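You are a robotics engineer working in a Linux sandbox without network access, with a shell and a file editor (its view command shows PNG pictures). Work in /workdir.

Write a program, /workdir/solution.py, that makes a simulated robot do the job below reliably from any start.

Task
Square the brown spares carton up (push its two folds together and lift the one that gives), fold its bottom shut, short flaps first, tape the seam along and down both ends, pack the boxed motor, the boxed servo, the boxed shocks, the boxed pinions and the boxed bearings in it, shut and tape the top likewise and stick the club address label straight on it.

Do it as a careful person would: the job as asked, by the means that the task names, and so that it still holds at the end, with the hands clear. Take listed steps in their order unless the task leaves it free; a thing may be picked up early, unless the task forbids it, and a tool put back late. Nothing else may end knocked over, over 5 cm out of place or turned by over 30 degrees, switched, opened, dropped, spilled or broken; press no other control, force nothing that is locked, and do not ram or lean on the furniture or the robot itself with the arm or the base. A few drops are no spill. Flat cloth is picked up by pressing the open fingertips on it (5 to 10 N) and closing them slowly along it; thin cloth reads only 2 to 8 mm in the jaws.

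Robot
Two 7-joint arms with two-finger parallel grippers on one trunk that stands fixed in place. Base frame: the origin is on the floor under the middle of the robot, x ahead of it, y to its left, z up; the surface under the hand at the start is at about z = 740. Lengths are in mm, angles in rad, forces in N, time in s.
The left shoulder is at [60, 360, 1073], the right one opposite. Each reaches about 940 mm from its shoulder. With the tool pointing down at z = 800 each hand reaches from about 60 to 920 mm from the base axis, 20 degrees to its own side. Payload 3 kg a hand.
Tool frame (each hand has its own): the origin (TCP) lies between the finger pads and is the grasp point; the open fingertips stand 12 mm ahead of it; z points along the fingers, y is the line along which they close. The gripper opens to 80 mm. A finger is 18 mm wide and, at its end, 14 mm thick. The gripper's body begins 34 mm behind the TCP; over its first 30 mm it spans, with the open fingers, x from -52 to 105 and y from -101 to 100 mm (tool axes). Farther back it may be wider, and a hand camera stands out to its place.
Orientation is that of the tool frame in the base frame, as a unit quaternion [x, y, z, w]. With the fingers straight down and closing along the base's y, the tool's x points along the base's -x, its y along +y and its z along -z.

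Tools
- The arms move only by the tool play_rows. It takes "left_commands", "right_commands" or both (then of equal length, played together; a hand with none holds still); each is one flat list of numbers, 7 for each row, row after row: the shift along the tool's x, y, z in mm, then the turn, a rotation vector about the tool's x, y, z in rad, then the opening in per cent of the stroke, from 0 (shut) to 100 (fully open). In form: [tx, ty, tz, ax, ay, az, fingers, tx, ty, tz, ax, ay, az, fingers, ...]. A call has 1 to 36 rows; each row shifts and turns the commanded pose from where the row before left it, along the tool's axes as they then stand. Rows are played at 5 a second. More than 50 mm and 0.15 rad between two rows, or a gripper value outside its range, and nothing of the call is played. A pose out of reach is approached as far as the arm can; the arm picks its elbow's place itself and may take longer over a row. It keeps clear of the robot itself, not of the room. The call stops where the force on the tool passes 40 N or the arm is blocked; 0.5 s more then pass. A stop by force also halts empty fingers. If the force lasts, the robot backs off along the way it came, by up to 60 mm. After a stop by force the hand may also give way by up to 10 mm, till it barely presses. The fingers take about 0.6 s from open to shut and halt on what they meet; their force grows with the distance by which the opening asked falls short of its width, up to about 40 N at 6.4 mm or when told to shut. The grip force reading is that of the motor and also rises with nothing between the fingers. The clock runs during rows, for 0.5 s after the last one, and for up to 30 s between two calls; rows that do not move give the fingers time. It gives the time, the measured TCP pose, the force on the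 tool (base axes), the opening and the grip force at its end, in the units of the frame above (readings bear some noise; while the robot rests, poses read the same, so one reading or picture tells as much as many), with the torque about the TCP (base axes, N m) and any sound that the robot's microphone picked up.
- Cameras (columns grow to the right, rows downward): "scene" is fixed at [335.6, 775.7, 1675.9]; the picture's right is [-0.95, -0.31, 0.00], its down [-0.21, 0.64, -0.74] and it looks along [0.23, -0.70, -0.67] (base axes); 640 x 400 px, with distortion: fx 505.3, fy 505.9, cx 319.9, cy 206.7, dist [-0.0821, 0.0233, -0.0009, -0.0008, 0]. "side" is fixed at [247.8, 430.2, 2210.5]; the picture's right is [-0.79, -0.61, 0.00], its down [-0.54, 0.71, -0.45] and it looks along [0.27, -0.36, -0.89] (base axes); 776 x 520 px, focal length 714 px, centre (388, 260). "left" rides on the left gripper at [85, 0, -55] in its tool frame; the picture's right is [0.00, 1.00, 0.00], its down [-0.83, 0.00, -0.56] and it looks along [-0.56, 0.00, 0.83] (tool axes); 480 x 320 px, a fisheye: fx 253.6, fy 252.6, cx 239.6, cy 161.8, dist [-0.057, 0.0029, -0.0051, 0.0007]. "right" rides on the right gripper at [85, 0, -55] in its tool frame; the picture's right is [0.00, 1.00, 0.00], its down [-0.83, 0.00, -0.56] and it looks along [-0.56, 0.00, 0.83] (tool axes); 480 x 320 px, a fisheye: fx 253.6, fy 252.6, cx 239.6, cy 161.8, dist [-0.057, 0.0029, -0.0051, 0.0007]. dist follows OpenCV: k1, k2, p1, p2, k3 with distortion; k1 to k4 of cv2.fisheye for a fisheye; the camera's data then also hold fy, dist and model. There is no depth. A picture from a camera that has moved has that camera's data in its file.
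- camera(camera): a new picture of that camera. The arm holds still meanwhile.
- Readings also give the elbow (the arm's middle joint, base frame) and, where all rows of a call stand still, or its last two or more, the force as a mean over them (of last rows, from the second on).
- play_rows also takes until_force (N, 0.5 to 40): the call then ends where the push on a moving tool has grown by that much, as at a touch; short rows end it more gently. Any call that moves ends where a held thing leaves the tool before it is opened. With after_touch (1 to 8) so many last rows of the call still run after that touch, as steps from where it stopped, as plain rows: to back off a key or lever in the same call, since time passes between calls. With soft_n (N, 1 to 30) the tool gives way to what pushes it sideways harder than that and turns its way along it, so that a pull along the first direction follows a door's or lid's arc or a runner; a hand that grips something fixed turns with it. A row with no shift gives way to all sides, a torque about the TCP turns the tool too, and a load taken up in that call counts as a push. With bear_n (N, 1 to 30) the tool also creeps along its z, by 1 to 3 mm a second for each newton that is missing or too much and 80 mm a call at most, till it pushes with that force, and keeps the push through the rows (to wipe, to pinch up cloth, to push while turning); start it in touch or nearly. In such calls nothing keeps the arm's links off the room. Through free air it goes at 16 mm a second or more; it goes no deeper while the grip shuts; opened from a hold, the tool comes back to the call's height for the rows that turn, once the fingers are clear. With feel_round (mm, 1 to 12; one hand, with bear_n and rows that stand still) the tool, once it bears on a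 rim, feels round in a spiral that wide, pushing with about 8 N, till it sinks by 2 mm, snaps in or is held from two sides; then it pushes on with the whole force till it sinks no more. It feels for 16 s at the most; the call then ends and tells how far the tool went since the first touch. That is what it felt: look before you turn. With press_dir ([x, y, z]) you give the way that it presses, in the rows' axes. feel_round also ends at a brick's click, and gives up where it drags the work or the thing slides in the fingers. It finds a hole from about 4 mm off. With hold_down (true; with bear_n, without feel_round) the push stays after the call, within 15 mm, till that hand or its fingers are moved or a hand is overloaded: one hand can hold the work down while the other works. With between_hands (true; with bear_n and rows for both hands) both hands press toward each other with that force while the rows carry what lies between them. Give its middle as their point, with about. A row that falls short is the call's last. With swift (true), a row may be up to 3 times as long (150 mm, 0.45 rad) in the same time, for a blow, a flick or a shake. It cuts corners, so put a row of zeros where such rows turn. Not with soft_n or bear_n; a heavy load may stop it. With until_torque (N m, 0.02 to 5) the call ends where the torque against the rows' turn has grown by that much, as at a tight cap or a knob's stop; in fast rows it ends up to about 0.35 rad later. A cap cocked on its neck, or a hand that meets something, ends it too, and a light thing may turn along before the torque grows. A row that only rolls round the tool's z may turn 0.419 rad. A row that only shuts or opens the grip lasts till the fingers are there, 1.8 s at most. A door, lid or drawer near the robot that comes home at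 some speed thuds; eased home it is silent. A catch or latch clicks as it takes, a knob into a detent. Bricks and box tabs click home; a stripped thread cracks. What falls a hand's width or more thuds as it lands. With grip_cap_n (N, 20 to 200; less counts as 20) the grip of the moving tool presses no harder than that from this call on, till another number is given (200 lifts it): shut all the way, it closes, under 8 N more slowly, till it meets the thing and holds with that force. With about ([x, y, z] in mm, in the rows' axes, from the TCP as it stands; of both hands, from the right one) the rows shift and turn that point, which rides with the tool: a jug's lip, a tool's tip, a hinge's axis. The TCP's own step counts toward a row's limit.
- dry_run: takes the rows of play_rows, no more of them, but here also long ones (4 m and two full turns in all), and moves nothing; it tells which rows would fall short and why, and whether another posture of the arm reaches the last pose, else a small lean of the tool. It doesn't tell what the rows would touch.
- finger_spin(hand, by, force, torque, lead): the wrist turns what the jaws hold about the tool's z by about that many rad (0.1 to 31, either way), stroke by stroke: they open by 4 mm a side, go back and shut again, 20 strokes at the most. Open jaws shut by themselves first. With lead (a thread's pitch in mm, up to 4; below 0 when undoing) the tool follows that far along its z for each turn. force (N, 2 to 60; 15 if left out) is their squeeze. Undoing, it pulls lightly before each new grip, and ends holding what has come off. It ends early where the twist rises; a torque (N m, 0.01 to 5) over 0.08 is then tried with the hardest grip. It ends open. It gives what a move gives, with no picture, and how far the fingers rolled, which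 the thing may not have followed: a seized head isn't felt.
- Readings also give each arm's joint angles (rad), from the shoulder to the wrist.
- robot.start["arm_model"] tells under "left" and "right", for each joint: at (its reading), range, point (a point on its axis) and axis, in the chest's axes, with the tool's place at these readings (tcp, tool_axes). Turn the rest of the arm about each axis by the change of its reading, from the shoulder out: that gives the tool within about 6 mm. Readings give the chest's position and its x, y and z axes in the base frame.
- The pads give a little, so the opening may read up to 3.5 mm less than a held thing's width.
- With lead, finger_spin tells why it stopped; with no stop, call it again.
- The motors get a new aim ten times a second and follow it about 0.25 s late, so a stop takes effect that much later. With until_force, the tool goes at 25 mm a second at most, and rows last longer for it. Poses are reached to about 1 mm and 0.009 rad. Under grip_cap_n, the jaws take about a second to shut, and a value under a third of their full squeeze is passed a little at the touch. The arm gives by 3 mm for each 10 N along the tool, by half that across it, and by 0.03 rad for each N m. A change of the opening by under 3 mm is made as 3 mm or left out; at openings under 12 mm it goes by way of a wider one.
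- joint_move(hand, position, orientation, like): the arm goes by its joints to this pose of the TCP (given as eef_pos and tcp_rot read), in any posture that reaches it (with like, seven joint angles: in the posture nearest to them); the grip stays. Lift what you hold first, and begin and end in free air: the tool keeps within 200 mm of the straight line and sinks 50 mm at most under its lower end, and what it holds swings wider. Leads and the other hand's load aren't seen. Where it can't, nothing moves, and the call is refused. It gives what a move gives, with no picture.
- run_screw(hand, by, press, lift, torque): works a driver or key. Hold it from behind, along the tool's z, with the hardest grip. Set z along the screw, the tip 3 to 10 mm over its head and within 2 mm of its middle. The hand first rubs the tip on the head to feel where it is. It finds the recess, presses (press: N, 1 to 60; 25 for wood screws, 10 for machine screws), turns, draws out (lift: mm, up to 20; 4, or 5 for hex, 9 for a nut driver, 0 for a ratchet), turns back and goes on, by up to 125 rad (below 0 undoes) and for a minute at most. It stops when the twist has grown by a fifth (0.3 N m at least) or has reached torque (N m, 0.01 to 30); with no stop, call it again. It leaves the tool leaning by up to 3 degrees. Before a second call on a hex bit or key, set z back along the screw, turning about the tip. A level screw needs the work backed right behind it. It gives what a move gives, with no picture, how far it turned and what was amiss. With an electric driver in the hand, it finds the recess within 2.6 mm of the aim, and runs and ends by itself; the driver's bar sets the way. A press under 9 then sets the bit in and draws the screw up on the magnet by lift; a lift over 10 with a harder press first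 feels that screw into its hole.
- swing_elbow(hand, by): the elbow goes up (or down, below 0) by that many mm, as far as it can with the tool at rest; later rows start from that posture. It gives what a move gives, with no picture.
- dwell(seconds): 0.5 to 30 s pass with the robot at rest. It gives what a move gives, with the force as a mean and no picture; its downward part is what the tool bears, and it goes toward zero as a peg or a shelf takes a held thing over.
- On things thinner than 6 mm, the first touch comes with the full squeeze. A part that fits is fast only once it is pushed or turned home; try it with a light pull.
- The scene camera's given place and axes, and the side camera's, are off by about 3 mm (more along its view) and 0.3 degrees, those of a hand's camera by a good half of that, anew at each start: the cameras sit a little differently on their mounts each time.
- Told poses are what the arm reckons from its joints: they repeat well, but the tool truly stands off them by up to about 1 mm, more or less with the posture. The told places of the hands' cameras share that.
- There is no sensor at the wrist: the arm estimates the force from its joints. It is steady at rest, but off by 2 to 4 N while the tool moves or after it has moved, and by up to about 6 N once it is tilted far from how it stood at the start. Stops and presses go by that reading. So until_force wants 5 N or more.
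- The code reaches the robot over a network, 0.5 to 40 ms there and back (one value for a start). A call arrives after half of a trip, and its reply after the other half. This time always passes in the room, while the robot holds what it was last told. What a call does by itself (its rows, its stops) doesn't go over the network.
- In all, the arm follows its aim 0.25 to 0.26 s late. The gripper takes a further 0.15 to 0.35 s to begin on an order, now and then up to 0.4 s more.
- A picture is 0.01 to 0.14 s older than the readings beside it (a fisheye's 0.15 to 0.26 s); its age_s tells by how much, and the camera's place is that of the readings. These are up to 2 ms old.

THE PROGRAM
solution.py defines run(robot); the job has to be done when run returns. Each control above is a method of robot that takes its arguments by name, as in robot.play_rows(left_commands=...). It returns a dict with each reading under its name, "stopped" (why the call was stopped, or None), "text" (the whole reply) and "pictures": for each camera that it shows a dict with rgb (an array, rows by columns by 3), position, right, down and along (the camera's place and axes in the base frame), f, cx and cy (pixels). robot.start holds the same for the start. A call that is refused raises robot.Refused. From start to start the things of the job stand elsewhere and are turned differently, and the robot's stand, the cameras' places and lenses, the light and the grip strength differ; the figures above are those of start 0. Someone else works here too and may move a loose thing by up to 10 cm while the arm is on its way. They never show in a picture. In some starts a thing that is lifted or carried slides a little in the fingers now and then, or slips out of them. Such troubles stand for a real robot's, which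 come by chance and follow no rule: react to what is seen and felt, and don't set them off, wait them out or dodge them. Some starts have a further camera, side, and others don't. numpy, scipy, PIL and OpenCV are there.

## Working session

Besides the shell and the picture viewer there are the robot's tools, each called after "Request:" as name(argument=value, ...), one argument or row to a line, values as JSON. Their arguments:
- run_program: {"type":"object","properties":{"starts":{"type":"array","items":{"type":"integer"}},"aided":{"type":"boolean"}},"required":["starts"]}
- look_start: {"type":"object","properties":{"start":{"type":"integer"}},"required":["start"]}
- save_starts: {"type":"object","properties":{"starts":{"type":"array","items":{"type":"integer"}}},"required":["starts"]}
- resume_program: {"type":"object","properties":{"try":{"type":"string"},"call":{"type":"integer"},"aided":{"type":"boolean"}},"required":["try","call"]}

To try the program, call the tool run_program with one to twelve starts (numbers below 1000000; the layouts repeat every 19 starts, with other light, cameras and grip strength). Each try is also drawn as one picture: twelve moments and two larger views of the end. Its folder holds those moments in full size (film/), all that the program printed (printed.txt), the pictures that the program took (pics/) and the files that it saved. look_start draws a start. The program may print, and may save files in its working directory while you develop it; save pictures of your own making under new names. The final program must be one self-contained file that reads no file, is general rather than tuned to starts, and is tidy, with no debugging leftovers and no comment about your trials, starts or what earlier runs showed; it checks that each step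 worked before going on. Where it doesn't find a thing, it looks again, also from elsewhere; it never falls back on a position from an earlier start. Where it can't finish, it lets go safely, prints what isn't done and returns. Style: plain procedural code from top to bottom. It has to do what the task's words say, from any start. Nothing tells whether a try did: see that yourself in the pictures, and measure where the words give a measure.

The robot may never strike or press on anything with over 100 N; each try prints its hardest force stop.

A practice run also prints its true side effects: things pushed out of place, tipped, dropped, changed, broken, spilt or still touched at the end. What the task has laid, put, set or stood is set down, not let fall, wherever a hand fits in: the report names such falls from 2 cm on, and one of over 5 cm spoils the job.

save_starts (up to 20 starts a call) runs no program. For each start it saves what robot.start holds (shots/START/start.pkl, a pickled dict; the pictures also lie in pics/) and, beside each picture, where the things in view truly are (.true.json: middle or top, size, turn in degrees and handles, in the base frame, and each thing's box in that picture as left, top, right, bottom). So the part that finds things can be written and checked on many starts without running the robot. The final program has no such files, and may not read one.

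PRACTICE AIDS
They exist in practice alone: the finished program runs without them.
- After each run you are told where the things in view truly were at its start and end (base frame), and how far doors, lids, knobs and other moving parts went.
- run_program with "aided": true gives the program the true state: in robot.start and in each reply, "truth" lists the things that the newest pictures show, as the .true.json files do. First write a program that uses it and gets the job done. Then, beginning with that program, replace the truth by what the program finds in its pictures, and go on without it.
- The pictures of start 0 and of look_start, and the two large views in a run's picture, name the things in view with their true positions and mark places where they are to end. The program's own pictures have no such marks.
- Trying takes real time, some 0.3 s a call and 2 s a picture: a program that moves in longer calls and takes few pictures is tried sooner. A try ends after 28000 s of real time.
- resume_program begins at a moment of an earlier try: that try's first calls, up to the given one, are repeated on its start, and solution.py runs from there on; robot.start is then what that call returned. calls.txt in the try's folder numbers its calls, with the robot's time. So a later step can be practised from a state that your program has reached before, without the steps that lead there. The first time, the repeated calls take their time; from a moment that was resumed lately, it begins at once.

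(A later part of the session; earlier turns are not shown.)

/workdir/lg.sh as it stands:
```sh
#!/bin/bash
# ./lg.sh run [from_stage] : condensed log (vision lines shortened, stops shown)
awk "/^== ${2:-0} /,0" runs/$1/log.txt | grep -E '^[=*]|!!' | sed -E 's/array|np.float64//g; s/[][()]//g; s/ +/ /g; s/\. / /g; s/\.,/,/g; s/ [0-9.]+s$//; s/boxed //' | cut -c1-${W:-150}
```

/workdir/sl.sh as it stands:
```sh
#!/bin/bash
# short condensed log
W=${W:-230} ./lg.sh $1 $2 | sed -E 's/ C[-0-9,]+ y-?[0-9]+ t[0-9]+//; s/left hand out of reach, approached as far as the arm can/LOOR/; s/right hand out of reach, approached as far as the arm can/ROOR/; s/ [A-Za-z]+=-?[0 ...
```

```bash
cd /workdir; sed -n 1,290p plan.py
```

```text
# Looking round, and recovering

def resting(hand):
    return np.array([480, S['work'][1] + SIDE[hand] * 290, 1080])


def rest():
    """Both hands up, open and back on their own sides, with the elbows in an easy posture."""
    lift_hands()
    S['grip'].update(left=80, right=80)
    poses = [(resting(hand), tool(-Z, heading(SIDE[hand] * 135))) for hand in HANDS]
    with suppress(Short):
        travel(*poses)
    for hand, (p, R) in zip(HANDS, poses):
        if abs(S['read'][hand + '_joint angles'][2]) > 0.7 or norm(aim(hand)[0] - p) > 10:
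            posture(hand, (p, R), [0, -0.2, 0, 2.3, 0, 0.9, -0.8])


def draw_back():
    """Get the hands clear after a miss, and set down what they still hold."""
    with suppress(Missed):
        retrace()
    if not holding():
        S['held'] = None
        jaws(*[S['grip'][hand] or 50 for hand in HANDS])
    with suppress(Short):
        move(*[shifted(hand, 10 * Z - 20 * aim(hand)[1][:, 2]) for hand in HANDS], speed=60)
    lift_hands()
    if holding():
        S['held'][3]()
    rest()


def attempt(act, *arguments):
    """Tell whether something went through without a miss."""
    with suppress(Missed):
        act(*arguments)
        return True
    for _ in range(4):
        with suppress(Missed):
            draw_back()
            return False
    raise Failed('the hands do not get clear')


def photos_from(left=None, right=None):
    """Pictures from these poses of the hands, or from as near to them as the arms get."""
    if not attempt(travel, left, right):
        with suppress(Short):
            travel(left, right)
    return photos(*[hand for hand, target in zip(HANDS, (left, right)) if target])


def survey(shift=0):
    """Four pictures that cover the table."""
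    lift_hands(1080)
    S['grip'].update(left=80, right=80)
    S['views'] = []
    for shots in ((((600, 230, 1280), (600, 80, TABLE), Y), ((600, -380, 1280), (600, -230, TABLE), -Y)),
                  (((480, 330, 1280), (540, 330, TABLE), -X), ((640, -170, 1230), (640, -70, TABLE), -Y))):
        S['views'] += photos_from(*[camera_pose(np.add(eye, shift * (X + 0.6 * Z)), target, top) for eye, target, top in shots])
    return S['views']


def find_on_table(name, find, least, *arguments):
    """Find a thing in the pictures of the table, taking new ones from elsewhere where it does not show well."""
    for shift in (-70, -140, None):
        centre, yaw, score, *side = find(S['views'], *arguments)
        if score > least:
            return centre, yaw, *side
        if shift:
            survey(shift)
    raise Failed('the %s is not to be seen' % name)


def find_flat(views):
    return fit_carton(views, states(FLAT), (600, -150), 200, np.arange(-180, 180, 3.0))[:3]


def find_carton(candidates, near=None, yaw=None):
    """Look at the carton with both hands' cameras, and keep its pose and which of these states it is in."""
    near, yaw = S['carton'] if near is None else (near, yaw)
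    lift_hands()
    S['grip'].update(left=80, right=80)
    for higher, turn in ((0, 12), (50, 45), (-30, 90), (20, 90)):
        eye = np.array([min(near[0], 600), np.clip(near[1], -170, -40), max(1130, near[2] + 330) + higher])
        S['close'] = photos_from(*[camera_pose(eye + SIDE[hand] * 215 * Y, near - SIDE[hand] * 80 * Y, SIDE[hand] * Y) for hand in HANDS])
        top, turned, score, state = fit_carton(S['close'], candidates, near, 110, yaw + np.arange(-turn, turn + 1, 3.0))
        if score > 5:
            sure = norm((top - near)[:2]) < 45 and abs(turned - yaw) < turn
            near, yaw = top, turned
            if sure:
                S['carton'], S['state'] = (top, turned), state
                rest()
                return top, turned
    raise Failed('the carton does not look as it should')


# Carrying the boxes. To be packed, a box is taken across its length and near its top, as the hand does not fit into the carton.

TO_PACK = (0, 180), 4
TO_PARK = (0, 90, 180, 270), 10, 1.5
TO_ROBOT = [80 * heading(way) for way in range(120, 241, 20)]


def inside(points, centre, yaw, half):
    """Which points lie over a turned rectangle."""
    return (abs(((points - centre) @ rot(Z, yaw))[..., :2]) < half).all(-1)


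def clashes(p, R, opening, name, spare=0):
    """How many points of the hand would be in something: a thing of the job, or where no picture shows bare table behind."""
    points = [block((-12, 12), [s * (opening / 2 + d) for s in (-1, 1) for d in (4, 17)], (13, -10)),
              block((-27 - spare, 0, 27 + spare), np.linspace(-106 - spare, 106 + spare, 11), (-30, -70)),
              block((-55 - spare, 66, 88, 110 + spare), (-23 - spare, 0, 23 + spare), (-44,))]
    points = p + np.vstack(points) @ R.T
    solids = S['solids'] + [(top, yaw, np.array(BOXES[other][1:3]) / 2 + 2) for other, (top, yaw) in S['boxes'].items() if other != name]
    with_wrist = np.vstack([points, p - 200 * R[:, 2] + block((-150, -75, 0), (-50, 0, 50), (-55,))])
    known = sum((inside(with_wrist, top, yaw, half) & (with_wrist[:, 2] < top[2])).sum() for top, yaw, half in solids)
    return 5 * known + (np.max([sample(view, 'table', points[None])[0] for view in S['views']], axis=0) < 0.5).sum()


def strain(hand, p, R):
    """How far a pose lies outside what the arm does with ease, or under the other arm; 3 and more is out of reach."""
    wrist = (p - 200 * R[:, 2] - [60, SIDE[hand] * 360, 0])[:2]
    camera = np.degrees(np.arctan2(R[1, 0], R[0, 0]) - np.arctan2(wrist[1], wrist[0]))
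    crossing = min(SIDE[hand] * (S['work'][1] - p[1]), 720 - p[0])
    failed = sum(other == hand and (np.array(gap(tried, (p, R))) < (12, 0.3)).all() for other, tried in S['tried'])
    return max(0, (340 - norm(wrist)) / 40, (norm(wrist) - 770) / 8, (crossing - 20) / 20) + 3 * (abs(wrap(camera + SIDE[hand] * 45)) < 35) + 2 * failed


def grips(name, top, yaw, turns, deep, right_cost=0):
    """Ways to take a box, so deep under its top, the freest first: cost, hand, pose and opening."""
    found, p = [(99, None, None, None)], top - min(deep, BOXES[name][3] - 18) * Z
    for hand in HANDS:
        for turn in turns:
            opening = min(80, BOXES[name][1 if turn % 180 else 2] + 18)
            for tilt in (0, 14, -14, 28):
                R = tool(-Z * cos(tilt) + heading(yaw + turn) * sin(tilt), heading(yaw + turn))
                if strain(hand, p, R) < 3:
                    liking = abs(tilt) / 20 + np.hypot(p[0] - 60, p[1] - SIDE[hand] * 360) / 2000 + right_cost * (hand == 'right')
                    found.append((clashes(p, R, opening, name) + strain(hand, p, R) + liking, hand, (p, R), opening))
    return sorted(found, key=lambda grip: grip[0])


def drags(name, top, shifts=TO_ROBOT):
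    """Ways to slide a thing under two shut fingers, the freest first: cost, hand, pose and shift."""
    found = []
    for shift in shifts:
        lane = top + np.linspace(0.7, 1.4, 5)[:, None] * shift + np.linspace(-0.4, 0.4, 5)[:, None, None] * np.cross(Z, shift)
        blocked = (~bare(name, lane * [1, 1, 0] + TABLE * Z)).sum()
        for hand in HANDS:
            for lean in (0, 14, 26, 36):
                for camera in range(0, 360, 15):
                    R = tool(-Z * cos(lean) - unit(shift) * sin(lean), heading(camera))
                    p, _ = at(top, R, [-9 * np.tanh(9 * R[2, 0]), -14 * np.tanh(9 * R[2, 1]), 12])
                    if strain(hand, p, R) < 3:
                        cost = sum(clashes(p + share * shift + 2 * Z, R, 0, name) for share in (0, 0.5, 1))
                        found.append((cost + blocked + strain(hand, p, R) + lean / 30, hand, (p, R), shift))
    if not found:
        raise Failed('the %s is out of reach' % name)
    return sorted(found, key=lambda way: way[0])


def easiest(*arguments):
    """The cost of the best way to take a box."""
    return grips(*arguments)[0][0]


def look_at_box(name, *wishes):
    """Find a box anew from close by, with the hand that is likely to take it. Returns the hand that stands over it."""
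    top, yaw = S['boxes'][name]
    way = grips(name, top, yaw, *wishes)[0]
    _, hand, (p, R), _ = way if way[1] else drags(name, top)[0]
    S['tried'].append((hand, (p, R)))
    S['grip'][hand] = 80
    travel(**{hand: (p - 235 * R[:, 2], R)})
    go(hand, (p - 170 * R[:, 2], R))
    S['tried'].pop()
    S['views'] += photos(hand)
    seen, turned, score = find_box(S['views'][-1:], name, top)
    if score < 0.6:
        rest()
        survey()
        seen, turned = find_on_table('boxed ' + name, find_box, 0.5, name)
    S['boxes'][name] = seen, turned
    if norm(seen - top) > 15:
        raise Missed('the box has moved')
    return hand if score >= 0.6 else None


def hover(looked, hand, p, R, opening):
    """Bring a hand over a pose at a box, after the one that has looked at it."""
    if hand != looked:
        rest()
    S['tried'].append((hand, (p, R)))
    S['grip'][hand] = opening
    if gap(aim(hand), (p - 170 * R[:, 2], R))[1] > 0.1 or hand != looked:
        travel(**{hand: (p - 235 * R[:, 2], R)})
    go(hand, [(p - 170 * R[:, 2], R), (p - 60 * R[:, 2], R)], speed=150)


def slide(looked, hand, grip, shift):
    p, R = grip
    hover(looked, hand, p, R, 1)
    drag(hand, p, R, shift, 2.5)
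    rest()


def pick(name, looked, *wishes):
    """Lift a box. Returns the hand, its axes in those of the box, and the height of its grasp."""
    top, yaw = S['boxes'][name]
    _, hand, (p, R), opening = grips(name, top, yaw, *wishes)[0]
    hover(looked, hand, p, R, opening)
    reach_down(hand, p, R)
    grasp(hand, BOXES[name][1] - 6, BOXES[name][2] + 6, lambda: put(hand, p, R))
    S['tried'].pop()
    go(hand, shifted(hand, 20 * Z), speed=50)
    go(hand, (np.array([*p[:2], 985]), R), speed=150)
    return hand, rot(Z, -yaw) @ R, p[2]


def put(hand, p, R):
    """Lower the held box to this pose and let go."""
    travel(**{hand: (np.array([*p[:2], 985]), R)}, speed=170)
    go(hand, (p + 25 * Z, R), speed=120)
    if not holding():
        raise Missed('the box has slipped out')
    go(hand, (p, R), speed=25, until_force=8)
    let_go(hand, min(80, max(20, width(hand)) + 9))
    go(hand, (np.array([*p[:2], 985]), R), speed=150)


def in_the_way(points, margin):
    return np.any([inside(points, centre, yaw, np.add(half, margin)) for centre, yaw, half in S['zones']], axis=0)


def open_carton(centre, yaw):
    """The room that the carton takes with its flaps spread."""
    return [(centre * [1, 1, 0] + z * Z, yaw, half) for z, half in ((900, (165, 80)), (875, (110, 148)))]


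def bare(name, grid):
    """Where on a grid the table is free for this box."""
    free = np.max([sample(view, 'table', grid) for view in S['views']], axis=0) > 0.5
    for other, (centre, yaw) in S['boxes'].items():
        spot = inside(grid, centre, yaw, np.array(BOXES[other][1:3]) / 2 + 8)
        free = free | spot if other == name else free & ~spot
    return free


def parking(name, hand, held, height):
    """The nearest bare spot out of the way where the box can be set down and later taken up again, and its yaw there."""
    top = S['boxes'][name][0]
    grid = plane(np.array([550, S['work'][1] + 100, TABLE]), 550, 10.0)
    room = 10 * cv2.distanceTransform(np.uint8(bare(name, grid)), cv2.DIST_L2, 5)
    spots = grid[(room > 48) & ~in_the_way(grid, 45) & (SIDE[hand] * (grid[..., 1] - S['work'][1]) > -100)] * [1, 1, 0] + top * Z
    ways = []
    for spot in spots[np.argsort(norm(spots - top, axis=1))][::3]:
        for yaw in range(0, 360, 45):
            p, R = np.array([*spot[:2], height]), rot(Z, yaw) @ held
            cost = strain(hand, p, R) + clashes(p, R, 80, name) + clashes(p, R, 80, name, 14)
            if strain(hand, p, R) < 1 and (not ways or cost < ways[0][0]):
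                ways = sorted(ways + [(cost + easiest(name, spot, yaw, *TO_PACK), spot, yaw)], key=lambda way: way[0])
        if ways and ways[0][0] < 0.65:
            break
    if not ways:
        raise Failed('there is no room to set the boxed %s aside' % name)
    return ways[0][1:]


def park(name):
    """Set a box aside, or first draw it out of a place that is too tight for a grip."""
    S['solids'] = S['fixtures']
    looked = look_at_box(name, *TO_PARK)
    top, yaw = S['boxes'][name]
    if easiest(name, top, yaw, *TO_PARK) > 4:
        cost, hand, grip, shift = drags(name, top)[0]
        if cost < easiest(name, top, yaw, *TO_PARK):
            slide(looked, hand, grip, shift)
            S['boxes'][name] = top + shift, yaw
            return
    hand, held, height = pick(name, looked, *TO_PARK)
    S['solids'] = S['fixtures'] + open_carton(S['work'], 0)
    spot, yaw = parking(name, hand, held, height)
    put(hand, np.array([*spot[:2], height]), rot(Z, yaw) @ held)
    S['boxes'][name] = spot, yaw
    S['parked'].append(name)
```

```bash
cd /workdir; sed -n 291,556p plan.py; cat dev.py
```

```text
    if hand == 'right':
        rest()


def pack_box(name, across, level, deep):
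    """Put a box in the carton, or first set it where the hand has room to take it as it has to."""
    top, yaw = S['carton']
    S['solids'] = S['fixtures']
    looked = look_at_box(name, TO_PACK[0], deep)
    if easiest(name, *S['boxes'][name], TO_PACK[0], deep) > 5 + 10 * max(0, S['parked'].count(name) - 1):
        rest()
        return park(name)
    hand, held, height = pick(name, looked, TO_PACK[0], deep)
    R = tool(-Z, heading(yaw + SIDE[hand] * 90)) @ tool(-Z, held[:, 0]).T @ held
    p = top + across * heading(yaw + 90)
    p[2] = max(809 + 22 * R[2, 0], level + height - TABLE + 2)
    put(hand, p, R)
    del S['boxes'][name]


# The steps of the job

def lay_out():
    """Find everything, and choose the work place: to the left of the tape gun and in good reach of both hands."""
    survey()
    S['boxes'] = {name: find_on_table('boxed ' + name, find_box, 0.5, name) for name in BOXES}
    gun, turn, _ = find_on_table('tape gun', find_gun, 0.5)
    S['home'] = gun
    S['label'] = label, along = find_on_table('label', find_label, 0.5)
    S['carton'] = centre, yaw = find_on_table('carton', find_flat, 3)
    S['goal'] = goal = np.array([min(540, gun[0] - 125), gun[1] + 255, FLAT])
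    S['work'] = work = np.array([558, np.clip(goal[1] + 70, -170, -70), 0])
    S['fixtures'] = [(label + 26 * heading(along) + 4 * Z, along, (64, 63)), (label + 4 * Z, along, (61, 42)), (gun + 26 * Z, turn, (158, 68))]
    S['zones'] = [(centre + (goal - centre) * share, yaw, (172, 123)) for share in np.linspace(0, 1, 6)]
    S['zones'] += [(goal, yaw + wrap(-90 - yaw) * share, (172, 123)) for share in np.linspace(0, 1, 10)]
    S['zones'] += [(goal + 70 * Y, 0, (115, 240)), (goal + 70 * Y, 0, (30, 290)), (work, 0, (110, 230)), (gun - 40 * X, turn, (160, 60))]
    rest()


def make_room():
    """Set aside the boxes that lie where the carton or the hands will be, or that could not be taken from beside the open carton."""
    for _ in range(20):
        S['solids'] = S['fixtures'] + open_carton(S['work'], 0)
        names = [name for name, (top, yaw) in S['boxes'].items()
                 if in_the_way(top, 36) or (name not in S['parked'] and easiest(name, top, yaw, *TO_PACK) > 0.65)]
        if not names:
            return
        S['solids'] = S['fixtures']
        attempt(park, min(names, key=lambda name: easiest(name, *S['boxes'][name], *TO_PARK)))
    raise Failed('the boxes could not be cleared from the work place')


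def lay_across():
    """Slide the flat carton until its folds lie to the left and to the right of the work place."""
    goal = S['goal']
    for _ in range(7):
        centre, yaw = find_carton(states(FLAT))
        turn = np.clip(wrap(-90 - yaw), -60, 60)
        if abs(turn) < 4 and norm(goal - centre) < 12:
            return
        if attempt(slide_flat, centre, turn, goal):
            S['carton'] = goal, yaw + turn
    raise Failed('the flat carton does not slide into place')


def square():
    for _ in range(3):
        lay_across()
        centre, yaw = S['carton']
        if attempt(square_up, centre, heading(yaw)):
            S['carton'] = centre - 70 * heading(yaw) + (TUBE - FLAT) * Z, yaw
        find_carton(states(FLAT) + states(TUBE))
        if S['state'][0] == TUBE:
            return
    raise Failed('the carton does not stay square')


def stand_up():
    """Stand the tube on its top flaps, with the seam pointing ahead."""
    work = S['work']
    for _ in range(7):
        top, yaw = S['carton']
        if S['state'][0] == TUBE:
            if attempt(roll_over, top - 74 * Z, -heading(yaw), 104, work + 861.5 * Z, (-30, 60), (25, 0), (30, 60, 50, 15)):
                S['carton'] = work + ON_FLAPS * Z, -90
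        elif abs(yaw) < 6 and norm((top - work)[:2]) < 35:
            return
        elif attempt(turn_carton, top, -heading(yaw), work + ON_FLAPS * Z):
            S['carton'] = work + ON_FLAPS * Z, 0
        find_carton(states(TUBE) + states(ON_FLAPS, skews=(-6, 0, 6)))
    raise Failed('the carton does not stand bottom up')


def open_wide():
    """Bend the flaps out of the hands' way: the long ones, and for packing the short ones too."""
    for _ in range(6):
        (top, yaw), (rim, long, short, skew) = S['carton'], S['state']
        if long > (-60 if rim == UPRIGHT else -25):
            attempt(spread, top, heading(yaw + 90), 72, 80, *((125, 8) if rim == UPRIGHT else (95, 0.5)))
        elif rim == UPRIGHT and short > -30:
            attempt(spread_short, top, heading(yaw))
        else:
            return
        find_carton(states(rim, (-74, -46, -15), {-45, short}, (skew,)))
    raise Failed('the flaps do not stay open')


def fold():
    """Fold the short flaps, and once they stay down, the long ones."""
    tucked = False
    for _ in range(7):
        (top, yaw), (rim, long, short, skew) = S['carton'], S['state']
        if tucked and long > 20:
            return
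        if tucked and short == TUCKED:
            attempt(fold_long, top, heading(yaw + 90), rim == UPRIGHT)
            find_carton(states(rim, (-74, -46, -15, 15, 46), (TUCKED,)))
        else:
            tucked = attempt(fold_short, top, heading(yaw))
            find_carton(states(rim, (long,), (-45, 0, 45, TUCKED), {skew, 0}))
    raise Failed('the flaps do not stay folded')


def overlook_gun(centre, yaw, up):
    """Count the gun as bare table in the pictures, since the hand passes over it."""
    for view in S['views']:
        for part in (block((-158, -20), (-32, -4), (-15, 15)), block((-24, 100), (-50, 66), (-29, 29)), block((90, 160), (-68, -10), (-29, 29))):
            cv2.fillConvexPoly(view['table'], cv2.convexHull(np.int32(project(view, centre + part * [1, up, 1] @ rot(Z, yaw).T))), 1)


def slide_gun(centre, yaw, up, shift):
    slide('right', *drags('gun', gun_top(centre, yaw, up), [shift])[0][1:])


def fetch_gun(close_view):
    """Bring the gun back from where it has got to, or first tip it on its side or slide it to where its handle can be pinched."""
    survey().append(close_view)
    centre, yaw, up = find_on_table('tape gun', find_gun, 0.28)
    rest()
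    if up == 0:
        away = heading(yaw + 90) * np.sign((centre - S['carton'][0]) @ heading(yaw + 90))
        return slide_gun(centre, yaw, up, 70 * away)
    overlook_gun(centre, yaw, up)
    outline, ways = centre + block(range(-150, 151, 30), (-35, 35), (-29,)) @ rot(Z, yaw).T, []
    for shift in [0 * X] + [reach * heading(way) for reach in (50, 110) for way in range(0, 360, 20)]:
        swept = outline + np.array([shift / 2, shift])[:, None]
        blocked = (~bare('gun', swept) | inside(swept, *S['carton'], (104, 74))).sum() + 4 if shift.any() else 0
        for facing in (-1, 1):
            p, R = centre + shift + rot(Z, yaw) @ [-135, -18 * up, 0], tool(-Z, facing * up * heading(yaw))
            ways.append((clashes(p, R, 44, 'gun') + 5 * strain('right', p, R) + blocked + norm(p - S['home']) / 40, shift, p, R, facing))
    _, shift, p, R, facing = min(ways, key=lambda way: way[0])
    if shift.any():
        return slide_gun(centre, yaw, up, shift)
    hover('right', 'right', p, R, 44)
    reach_down('right', p, R)
    bring_home = lambda: hang_gun(S['home'] + [-10, 38, 0], facing)
    grasp('right', 17, 30, bring_home)
    bring_home()


def gun_at_hand():
    """Tell whether the gun lies at its place, hub up and with room for the hand beside it. Else do something about that."""
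    top, yaw = S['carton']
    S['solids'] = S['fixtures'][:2] + [(top + 55 * Z, yaw, (110, 80))]
    view, = photos_from(right=(S['home'] + [-40, 0, 230], DOWN))
    centre, turn, score, up = find_gun([view])
    if score < 0.5 or up < 1 or abs(turn) > 30 or norm(centre - S['home']) > 90:
        attempt(fetch_gun, view)
    elif share(view, 'vivid', centre + rot(Z, turn) @ [-28, -112, 53], turn, 84, 44) > 0.03:
        overlook_gun(centre, turn, up)
        attempt(slide_gun, centre, turn, up, 38 * heading(turn + 90))
    else:
        S['gun'] = centre, turn
        return True
    return False


def use_gun():
    top, yaw = S['carton']
    hold_shut(top, heading(yaw))
    take_gun(*S['gun'])
    tape(top, heading(yaw))


def seal():
    taped = False
    for _ in range(24):
        top, yaw = S['carton']
        if abs(yaw) > 6 or norm((top - S['work'])[:2]) > 35:
            if attempt(roll_over, top - 34 * Z, heading(yaw + 90), 74, S['work'] + (top - 34) * Z, (0, 0), (25, 25), (0, 0, 0, 0)):
                S['carton'] = S['work'] + top * Z, 0
        elif gun_at_hand():
            if taped:
                return rest()
            taped = attempt(use_gun)
            if taped:
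                attempt(put_gun, *S['gun'])
        top, yaw = find_carton(states(S['state'][0], (TAPED, 46), (TUCKED,)))
        taped = taped and max(share(view, 'tape', top + 3 * Z, yaw, 190, 30) for view in S['close']) > 0.8
    raise Failed('the tape gun is not back at its place' if taped else 'the tape does not hold')


def turn_over():
    work = S['work']
    for _ in range(3):
        top, yaw = S['carton']
        if attempt(roll_over, top - 67 * Z, heading(yaw + 90), 74, work + 809.5 * Z, (-180, 0), (-18, 0, 25), (35, 85, 85, 25)):
            S['carton'] = work + UPRIGHT * Z, 0
        find_carton(states(ON_FLAPS, (TAPED,), (TUCKED,)) + states(UPRIGHT))
        if S['state'][0] == UPRIGHT:
            return
    raise Failed('the carton does not stand top up')


def pack():
    """Two piles in the middle of the carton, clear of where the short flaps swing in."""
    S['fixtures'] = S['fixtures'] + open_carton(*S['carton'])
    for name, *place in (('motor', -38, 744, 2), ('servo', 16, 744, -1), ('shocks', 16, 770, 4), ('pinions', -38, 786, 4), ('bearings', 16, 794, 4)):
        for _ in range(8):
            attempt(pack_box, name, *place)
            find_carton(states(UPRIGHT, (-72,), (-42,)))
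            if name not in S['boxes']:
                break
        else:
            raise Failed('the boxed %s is not packed' % name)


def fetch_label():
    middle, yaw = S['label']
    for depth, up in ((-60, 130), (-30, 170)):
        seen, turned, score = find_label(photos_from(by_label(middle, heading(yaw), depth, up)), middle, 100)
        if score > 0.45:
            break
    else:
        raise Failed('the label is not on its feeder')
    S['label'] = seen, turned
    peel_label(seen, heading(turned))
    if share(photos('left')[0], 'paper', seen, turned, 90, 56) > 0.6:
        raise Missed('the label is still on its feeder')


def label():
    if not any(attempt(fetch_label) for _ in range(3)):
        raise Failed('the label does not come off its feeder')
    stick_label(*S['carton'])
    top, yaw = find_carton(states(UPRIGHT, (TAPED,), (TUCKED,)))
    if max(share(view, 'paper', top + LABEL_ASIDE * heading(yaw + 90), yaw, 100, 64) for view in S['close']) < 0.7:
        raise Failed('the label is not to be seen on the carton')


STEPS = [('find the things', lay_out), ('make room', make_room), ('square the carton up', square), ('stand it bottom up', stand_up),
         ('open the bottom flaps', open_wide), ('fold the bottom', fold), ('tape the bottom', seal), ('turn the carton over', turn_over),
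         ('open the top flaps', open_wide), ('pack the boxes', pack), ('fold the top', fold), ('tape the top', seal), ('stick the label on', label)]


def run(robot):
    begin(robot)
    S.update(work=np.array([558, -100, 0]), parked=[], tried=[])
    for k, (_, step) in enumerate(STEPS):
        try:
            step()
        except (Failed, Missed, robot.Refused) as trouble:
            print('Stopped: %s. Not done: %s.' % (trouble, ', '.join(name for name, _ in STEPS[k:])))
            with suppress(Failed, robot.Refused):
                attempt(draw_back)
            return


import pickle, sys, os, json, time
RESUME = None
OVERRIDE = False
STOP = 99
PATCH = {}
LATE = 0
def log(*a):
    with open('log.txt', 'a') as f: f.write(' '.join(str(x) for x in a) + '\n')
T = {}
def brief(r):
    out = []
    for t in r.get('truth', []):
        T[t['name']] = t; n = t['name']
        if n.startswith('brown spares carton'):
            n = n[20:]
            if 'now' in t: out.append(''.join(w[0] for w in n.replace('back', 'K').split()) + '=%d' % round(t['now']))
            elif not n: out.append('C%s y%d t%d' % ([int(x) for x in t['centre']], t['yaw'], t['tilt']))
    return ' '.join(o for o in sorted(out) if not o.endswith('f=0') and not o.startswith(('Kw', 'lw'))).replace(', ', ',')
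class Counting:
    def __init__(s, robot): s.r, s.n, s.start, s.Refused = robot, 0, robot.start, robot.Refused; brief(robot.start)
    def __getattr__(s, k):
        def f(**a):
            s.n += 1; r = getattr(s.r, k)(**a); b = brief(r)
            fr = sys._getframe(1)
            while fr.f_code.co_name in ('play', 'move', 'go', 'travel', 'both', 'jaws', 'grasp', 'let_go', 'reach_down', 'wait', '<listcomp>', '<genexpr>', 'photos'): fr = fr.f_back
            if k == 'camera':
                pickle.dump(({a: b for a, b in r['pictures'][a['camera']].items()}, dict(T)), open('pic%04d_%s.pkl' % (s.n, a['camera']), 'wb'))
            else:
                odd = [l[:330] for l in r['text'].split('\n') if l and not l.startswith(('clock', 'left_', 'right_', 'chest', 'left joints', 'right joints', 'stops so far'))]
                if k == 'dwell': odd = [l for l in odd if l.startswith('heard')]
                if 'out of reach' in r['text']: log('   q', r['left_joint angles'], r['left_elbow'], r['right_joint angles'], r['right_elbow'])
                I = lambda v: ','.join('%d' % round(x) for x in v)
                log(' %d %s:%d L%s w%.1f R%s w%.1f %s %s' % (s.n, fr.f_code.co_name, fr.f_lineno - fr.f_code.co_firstlineno, I(r['left_wrist_force']), r['left_gripper_width'],
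                    I(r['right_wrist_force']), r['right_gripper_width'], b, ('!! ' if any(not l.startswith('heard') for l in odd) else '') + '|'.join(odd)))
            return r
        return f
def true_carton():
    c = T.get('brown spares carton')
    if not c: return None
    p, yaw = np.array(c['centre'], float), c['yaw']
    w = T.get('brown spares carton right wall', {}).get('now', 90)
    if p[2] < 760: return p * [1, 1, 0] + 70 * cos(w) * heading(yaw) + (FLAT if w < 30 else TUBE) * Z, yaw
    return p * [1, 1, 0] + 72 * (1 if cos(yaw) + 0.5 * -sin(yaw) > 0 else -1) * heading(yaw + 90) + 70 * cos(w) * heading(yaw) + (ON_FLAPS if p[2] > 830 else UPRIGHT) * Z, yaw
_fit_carton, _find_box, _find_gun, _find_label, _attempt = fit_carton, find_box, find_gun, find_label, attempt
def fit_carton(views, candidates, near, span, yaws):
    t0 = time.time(); top, yaw, score, state = _fit_carton(views, candidates, near, span, yaws); t = true_carton()
    pickle.dump((candidates, near, span, yaws, t), open('fit%04d.pkl' % S['robot'].n, 'wb'))
    log('* carton', np.round(top), round(yaw, 1), round(score, 2), state, 'err', t and (np.round(top - t[0]), round(wrap(yaw - t[1], 180), 1)), '%.1fs' % (time.time() - t0))
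    if candidates[0][1] == 90: log('* tape share', [round(float(share(v, 'tape', top + 3 * Z, yaw, 190, 30)), 2) for v in views])
    if OVERRIDE and t and span < 200 and (np.linalg.norm(top - t[0]) > 12 or score <= 0.15 or abs(wrap(yaw - t[1], 180)) > 4):
        side = 'bottom' if t[0][2] == ON_FLAPS else 'top'
        now = lambda *ws: np.mean([T.get('brown spares carton %s %s flap' % (w, side), {'now': 0})['now'] for w in ws])
        state = min(candidates, key=lambda c: abs(c[0] - t[0][2]) * 9 + abs(c[1] - now('front', 'back')) + abs(c[2] - now('left', 'right')))
        log('* OVERRIDE', state)
        return t[0], np.mean(yaws) + wrap(t[1] - np.mean(yaws), 180), 0.5, state
    return top, yaw, score, state
def logged(f, name):
    def g(views, *a):
        r = f(views, *a); n = name or 'boxed ' + a[0]; t = T.get(n)
        log('*', n, None if r[0] is None else np.round(r[0][:2]), round(r[1]), round(r[2], 2), r[3:], 'err', t and r[0] is not None and (np.round(r[0] - t['centre'])[:2], round(wrap(r[1] - t['yaw'], 90))))
        return r
    return g
find_box, find_gun, find_label = logged(_find_box, None), logged(_find_gun, 'red tape gun'), logged(_find_label, 'club address label')
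def attempt(act, *arguments):
    def f(*a):
        try: act(*a)
        except Missed as e: log('* MISSED', act.__name__, str(e)[:100]); raise
    return _attempt(f, *arguments)
_gun_has_slid = gun_has_slid
def gun_has_slid():
    r = _gun_has_slid()
    if r: log('* SLID', r)
    return r
_hover = hover
def hover(looked, hand, p, R, opening):
    n = sys._getframe(1).f_locals.get('name') or sys._getframe(2).f_locals.get('name', 'gun')
    log('* hover', sys._getframe(1).f_code.co_name, hand, np.round(p), 'tilt', round(np.degrees(np.arccos(-R[2, 2]))), 'cam', round(np.degrees(np.arctan2(R[1, 0], R[0, 0]))), 'clash', clashes(p, R, opening, n))
    _hover(looked, hand, p, R, opening)
_gun_at_hand = gun_at_hand
LOOKS = [99]
def gun_at_hand():
    LOOKS[0] -= 1
    if LOOKS[0] < 0: raise Failed('enough')
    return _gun_at_hand()
DROPS = []
_play = play
def play(dense, **options):
    fr = sys._getframe(1)
    while fr.f_code.co_name in ('play', 'move', 'go', 'travel', 'both', 'jaws', 'grasp', 'let_go', 'reach_down', 'wait', '<listcomp>', '<genexpr>', 'photos'): fr = fr.f_back
    if DROPS and DROPS[0][0] == '%s:%d' % (fr.f_code.co_name, fr.f_lineno - fr.f_code.co_firstlineno):
        where, part = DROPS.pop(0); dense = {h: p[:max(1, round(part * len(p)))] for h, p in dense.items()}
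        _play(dense); log('* DROP', where, part, np.round(aim('right')[0])); S['grip']['right'] = 50; _play({'right': [aim('right')] * 2}); wait(1)
        raise Missed('emulated drop')
    return _play(dense, **options)
def staged(k, name, step):
    def f():
        if RESUME and k < RESUME[1] or k >= STOP: return
        if RESUME and k == RESUME[1]:
            D = pickle.load(open('/workdir/runs/%s/state%d.pkl' % RESUME, 'rb')); S['robot'].n = D.pop('n')
            for key in ('views', 'close'):
                if key in D: D[key] = [develop(v) for v in D[key]]
            T.update(D.pop('T')); S.update(D); S.update(PATCH)
            if 'home' not in S and 'gun' in S: S['home'] = S['gun'][0]
            if LATE: S['robot'].n = LATE; begin(S['robot']); S['grip'].update({h: 0 for h in HANDS if width(h) < 30})
        D = {a: b for a, b in S.items() if a not in ('robot', 'read', 'held')}; D['n'] = S['robot'].n; D['T'] = T
        for key in ('views', 'close'):
            if key in D: D[key] = [{a: b for a, b in v.items() if a == 'rgb' or np.ndim(b) < 2} for v in D[key]]
        pickle.dump(D, open('state%d.pkl' % k, 'wb')); log('== %d %s call %d  %s' % (k, name, S['robot'].n, time.strftime('%H:%M:%S')))
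        try: step()
        except Exception as e: log('* FAILED', repr(e)[:150]); raise
    return f
STEPS = [(name, staged(k, name, step)) for k, (name, step) in enumerate(STEPS)]
_run = run
def run(robot): _run(Counting(robot))
```

```bash
cd /workdir; C=170 ./sl.sh 088_start136 6 | head -120; ls runs/088_start136 | head -80
```

```text
== 6 tape the bottom call 203 07:37:13
* red tape gun 772 -338 9 0.9 1, err -2, -1, 0
 222 tape:11 L-1,3,8 w52.1 R-3,-3,-1 w0.0 !! heard: thud|stopped in row 5 right hand: the held thing left the tool; the commanded pose is now the measured one
* MISSED use_gun stopped in row 5 right hand: the held thing left the tool; the commanded pose is now the measured 
* carton 539 -77 912 -1.0 27.85 912, 56, 88, 4 err -2, 0, 0, 0.0
* tape share 0.01, 0.06
* red tape gun 944 -221 -75 0.38 -1, err 88, -53, 32
* red tape gun 944 -221 -75 0.38 -1, err 88, -53, 32
* hover slide right 949 -270 815 tilt 36 cam -158 clash 2
 248 drag:3 L-1,0,0 w79.9 R0,-2,1 w0.0 !! stopped in row 7 right hand: touch
* carton 539 -76 912 -1.0 26.66 912, 56, 88, 2 err -2, 1, 0, 0.0
* tape share 0.0, 0.07
* red tape gun 868 -228 -40 0.05 0, err 58, -44, 9
* red tape gun 808 -185 125 0.35 0, err -2, -1, -6
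* hover slide right 777 -160 863 tilt 14 cam 149 clash 7
 271 hover:7 L-1,-1,0 w79.9 R-2,0,-4 w0.0 !! ROOR: row 9 row 9: the arm is stretched; short by 33.0 mm and 0.105 rad
* MISSED fetch_gun out of reach
* carton 539 -76 912 -1.0 27.49 912, 56, 88, 2 err -2, 1, 0, 0.0
* tape share 0.01, 0.04
* red tape gun 868 -228 -40 0.05 0, err 58, -44, 9
* red tape gun 827 -179 122 0.18 0, err 17, 5, -9
* red tape gun 854 -166 115 0.06 -1, err 44, 18, -16
* red tape gun 747 -143 143 0.24 0, err -63, 41, 12
* FAILED Failed'the tape gun is not to be seen'
calls.txt
film
film.png
fit0009.pkl
fit0107.pkl
fit0118.pkl
fit0137.pkl
fit0152.pkl
fit0163.pkl
fit0174.pkl
fit0190.pkl
fit0202.pkl
fit0230.pkl
fit0256.pkl
fit0279.pkl
log.txt
pic0004_left.pkl
pic0005_right.pkl
pic0008_left.pkl
pic0009_right.pkl
pic0014_left.pkl
pic0029_left.pkl
pic0044_left.pkl
pic0059_left.pkl
pic0070_left.pkl
pic0078_left.pkl
pic0092_left.pkl
pic0106_left.pkl
pic0107_right.pkl
pic0117_left.pkl
pic0118_right.pkl
pic0136_left.pkl
pic0137_right.pkl
pic0151_left.pkl
pic0152_right.pkl
pic0162_left.pkl
pic0163_right.pkl
pic0173_left.pkl
pic0174_right.pkl
pic0189_left.pkl
pic0190_right.pkl
pic0201_left.pkl
pic0202_right.pkl
pic0206_right.pkl
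pic0221_right.pkl
pic0229_left.pkl
pic0230_right.pkl
pic0234_right.pkl
pic0238_left.pkl
pic0239_right.pkl
pic0242_left.pkl
pic0243_right.pkl
pic0255_left.pkl
pic0256_right.pkl
pic0260_right.pkl
pic0264_left.pkl
pic0265_right.pkl
pic0268_left.pkl
pic0269_right.pkl
pic0278_left.pkl
pic0279_right.pkl
pic0283_right.pkl
pic0287_left.pkl
pic0288_right.pkl
pic0291_left.pkl
pic0292_right.pkl
pic0295_left.pkl
pic0296_right.pkl
pic0299_left.pkl
pic0300_right.pkl
pic0303_left.pkl
pic0304_right.pkl
pic0307_left.pkl
pic0308_right.pkl
pics
printed.txt
solution.py
state0.pkl
state1.pkl
state2.pkl
```

```bash
cd /workdir; C=170 ./sl.sh 088_start148 | head -150; cat pv.py; cat lg.sh
```

```text
== 0 find the things call 0 07:25:12
* motor 655 116 63 0.84 err 3, 3, 6
* servo 548 188 110 0.81 err -3, -3, -1
* shocks 405 189 17 0.87 err -4, -2, 2
* pinions 677 -18 62 0.67 err 3, 0, -3
* bearings 701 -171 52 0.72 err -5, 3, 5
* red tape gun 649 -367 13 0.84 1, err -0, 1, 0
* club address label 799 152 -2 0.84 err -3, 3, 0
* carton 432 -14 750 162.5 6.87 750, 0, 0, 0 err None
== 1 make room call 10 07:28:25
* pinions 675 -16 65 0.84 err 1, 2, 0
* hover pick left 675 -16 758 tilt 0 cam 65 clash 0
* bearings 708 -176 47 0.8 err 2, -2, 0
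* hover pick left 708 -176 758 tilt 28 cam -43 clash 0
* motor 648 114 56 0.92 err -4, 1, -1
* hover pick left 648 114 770 tilt 14 cam 146 clash 1
* shocks 411 192 14 0.93 err 2, 1, -1
* hover pick left 411 192 758 tilt 14 cam 104 clash 2
 65 put:3 L-1,1,1 w0.0 R-1,-1,1 w80.0 !! stopped in row 9 left hand: the held thing left the tool; the commanded pose is now the measured one
* MISSED park stopped in row 9 left hand: the held thing left the tool; the commanded pose is now the measured o
* shocks None 0 0 err False
* shocks None 0 0 err False
* shocks None 0 0 err False
* shocks None 0 0 err False
* FAILED Failed'the shocks is not to be seen'
import pickle,glob,sys,numpy as np
from PIL import Image
# pv.py run n1 n2 ... : montage of pictures by call number
run=sys.argv[1]; f=[glob.glob('runs/%s/pic%04d_*.pkl'%(run,int(n)))[0] if ':' not in n else glob.glob('runs/%s/pic%04d_*.pkl'%(n.split(':')[0],int(n.split(':')[1])))[0] for n in sys.argv[2:]]
cols=min(3,len(f)) if len(f)!=4 else 2
W=Image.new('RGB',(480*cols,320*((len(f)+cols-1)//cols)))
for i,x in enumerate(f): W.paste(Image.fromarray(pickle.load(open(x,'rb'))[0]['rgb']),(480*(i%cols),320*(i//cols)))
W.save('v/a.png')
#!/bin/bash
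# ./lg.sh run [from_stage] : condensed log (vision lines shortened, stops shown)
awk "/^== ${2:-0} /,0" runs/$1/log.txt | grep -E '^[=*]|!!' | sed -E 's/array|np.float64//g; s/[][()]//g; s/ +/ /g; s/\. / /g; s/\.,/,/g; s/ [0-9.]+s$//; s/boxed //' | cut -c1-${W:-150}
```

```bash
cd /workdir; grep -v '^   q' runs/088_start148/log.txt | sed -n '55,110p' | cut -c1-190; ls runs/088_start148 | tr '\n' ' '; cat runs/088_start148/printed.txt
```

```text
 46 pick:6 L-1,0,-1 w42.0 R0,-2,-1 w80.0 C[501,-38,742] y163 t0 
 47 pick:8 L-1,0,-2 w42.0 R0,-2,-1 w80.0 C[501,-38,742] y163 t0 
 48 pick:9 L0,1,-2 w42.0 R-1,-2,-1 w80.0 C[501,-38,742] y163 t0 
 49 put:2 L-1,0,-2 w42.0 R-1,-2,0 w80.0 C[501,-38,742] y163 t0 
 50 put:3 L-2,1,0 w42.0 R0,-2,-1 w80.0 C[501,-38,742] y163 t0 
 51 put:6 L0,1,-1 w42.0 R0,-2,-1 w80.0 C[501,-38,742] y163 t0 
 52 put:7 L-1,2,1 w50.9 R0,-2,-1 w80.0 C[501,-38,742] y163 t0 
 53 put:8 L-2,1,-1 w50.9 R1,-2,-1 w80.0 C[501,-38,742] y163 t0 
 54 look_at_box:7 L0,1,0 w80.0 R0,-1,0 w80.0 C[501,-38,742] y163 t0 
 55 look_at_box:8 L0,-1,3 w80.0 R0,-1,0 w80.0 C[501,-38,742] y163 t0 
 56 look_at_box:10 L-2,0,1 w80.0 R0,-1,0 w80.0 C[501,-38,742] y163 t0 
* boxed shocks [411. 192.] 14 0.93 () err (array([2., 1.]), -1)
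* hover pick left [411. 192. 758.] tilt 14 cam 104 clash 2
 58 hover:7 L-2,0,1 w54.0 R-1,0,0 w80.0  
 59 hover:8 L0,0,0 w54.0 R-1,-1,-1 w80.0  
 60 pick:5 L-1,0,0 w54.0 R-1,-1,0 w80.0  
 61 pick:6 L-1,1,0 w35.3 R-1,-1,0 w80.0  
 62 pick:8 L-2,0,-1 w35.3 R-1,0,0 w80.0  
 63 pick:9 L0,1,-2 w35.3 R-1,-1,0 w80.0  
 64 put:2 L-1,0,0 w35.3 R-1,0,2 w80.0  
 65 put:3 L-1,1,1 w0.0 R-1,-1,1 w80.0  !! stopped in row 9 (left hand): the held thing left the tool; the commanded pose is now the measured one
* MISSED park stopped in row 9 (left hand): the held thing left the tool; the commanded pose is now the measured o
 66 draw_back:6 L-1,1,0 w50.2 R-1,-1,1 w80.0  
 67 draw_back:8 L-1,2,-1 w50.2 R-1,-1,0 w80.0  
 68 lift_hands:3 L-1,0,-2 w50.2 R-1,-1,0 w80.0  
 69 rest:6 L-1,2,0 w80.0 R0,-1,2 w80.0  
 70 look_at_box:7 L-1,1,1 w80.0 R0,0,2 w80.0  
 71 look_at_box:8 L0,2,1 w80.0 R-2,-1,1 w80.0  
 72 look_at_box:10 L0,2,1 w80.0 R-2,0,1 w80.0  
* boxed shocks None 0 0 () err False
 74 lift_hands:3 L1,0,-2 w80.0 R-1,-2,1 w80.0  
 75 rest:6 L-1,1,0 w80.0 R1,-2,0 w80.0  
 76 f:1 L-2,0,0 w80.0 R2,-2,-2 w80.0  
 77 photos_from:5 L-2,0,0 w80.0 R2,-2,-2 w80.0  
 80 f:1 L0,2,1 w80.0 R0,-2,-2 w80.0  
 81 photos_from:5 L-2,2,0 w80.0 R1,-1,-2 w80.0  
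* boxed shocks None 0 0 () err False
 84 f:1 L-1,0,1 w80.0 R0,-1,-1 w80.0  
 85 photos_from:5 L-1,0,1 w80.0 R0,-1,-1 w80.0  
 88 f:1 L-1,2,0 w80.0 R3,0,-2 w80.0  
 89 photos_from:5 L-1,2,0 w80.0 R2,0,-2 w80.0  
* boxed shocks None 0 0 () err False
 92 f:1 L-1,0,1 w80.0 R1,0,0 w80.0  
 93 photos_from:5 L-1,0,0 w80.0 R1,0,0 w80.0  
 96 f:1 L-1,1,0 w80.0 R0,-2,0 w80.0  
 97 photos_from:5 L-1,1,0 w80.0 R0,-2,0 w80.0  
* boxed shocks None 0 0 () err False
* FAILED Failed('the boxed shocks is not to be seen')
 100 draw_back:6 L-1,1,0 w80.0 R0,-2,0 w80.0  
 101 draw_back:8 L-2,2,1 w80.0 R0,-1,-1 w80.0  
 102 rest:6 L-1,2,0 w80.0 R0,-1,1 w80.0  
calls.txt film film.png fit0009.pkl log.txt pic0004_left.pkl pic0005_right.pkl pic0008_left.pkl pic0009_right.pkl pic0014_left.pkl pic0028_left.pkl pic0042_left.pkl pic0057_left.pkl pic0073_left.pkl pic0078_left.pkl pic0079_right.pkl pic0082_left.pkl pic0083_right.pkl pic0086_left.pkl pic0087_right.pkl pic0090_left.pkl pic0091_right.pkl pic0094_left.pkl pic0095_right.pkl pic0098_left.pkl pic0099_right.pkl pics printed.txt solution.py state0.pkl state1.pkl Stopped: the boxed shocks is not to be seen. Not done: make room, square the carton up, stand it bottom up, open the bottom flaps, fold the bottom, tape the bottom, turn the carton over, open the top flaps, pack the boxes, fold the top, tape the top, stick the label on.
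```

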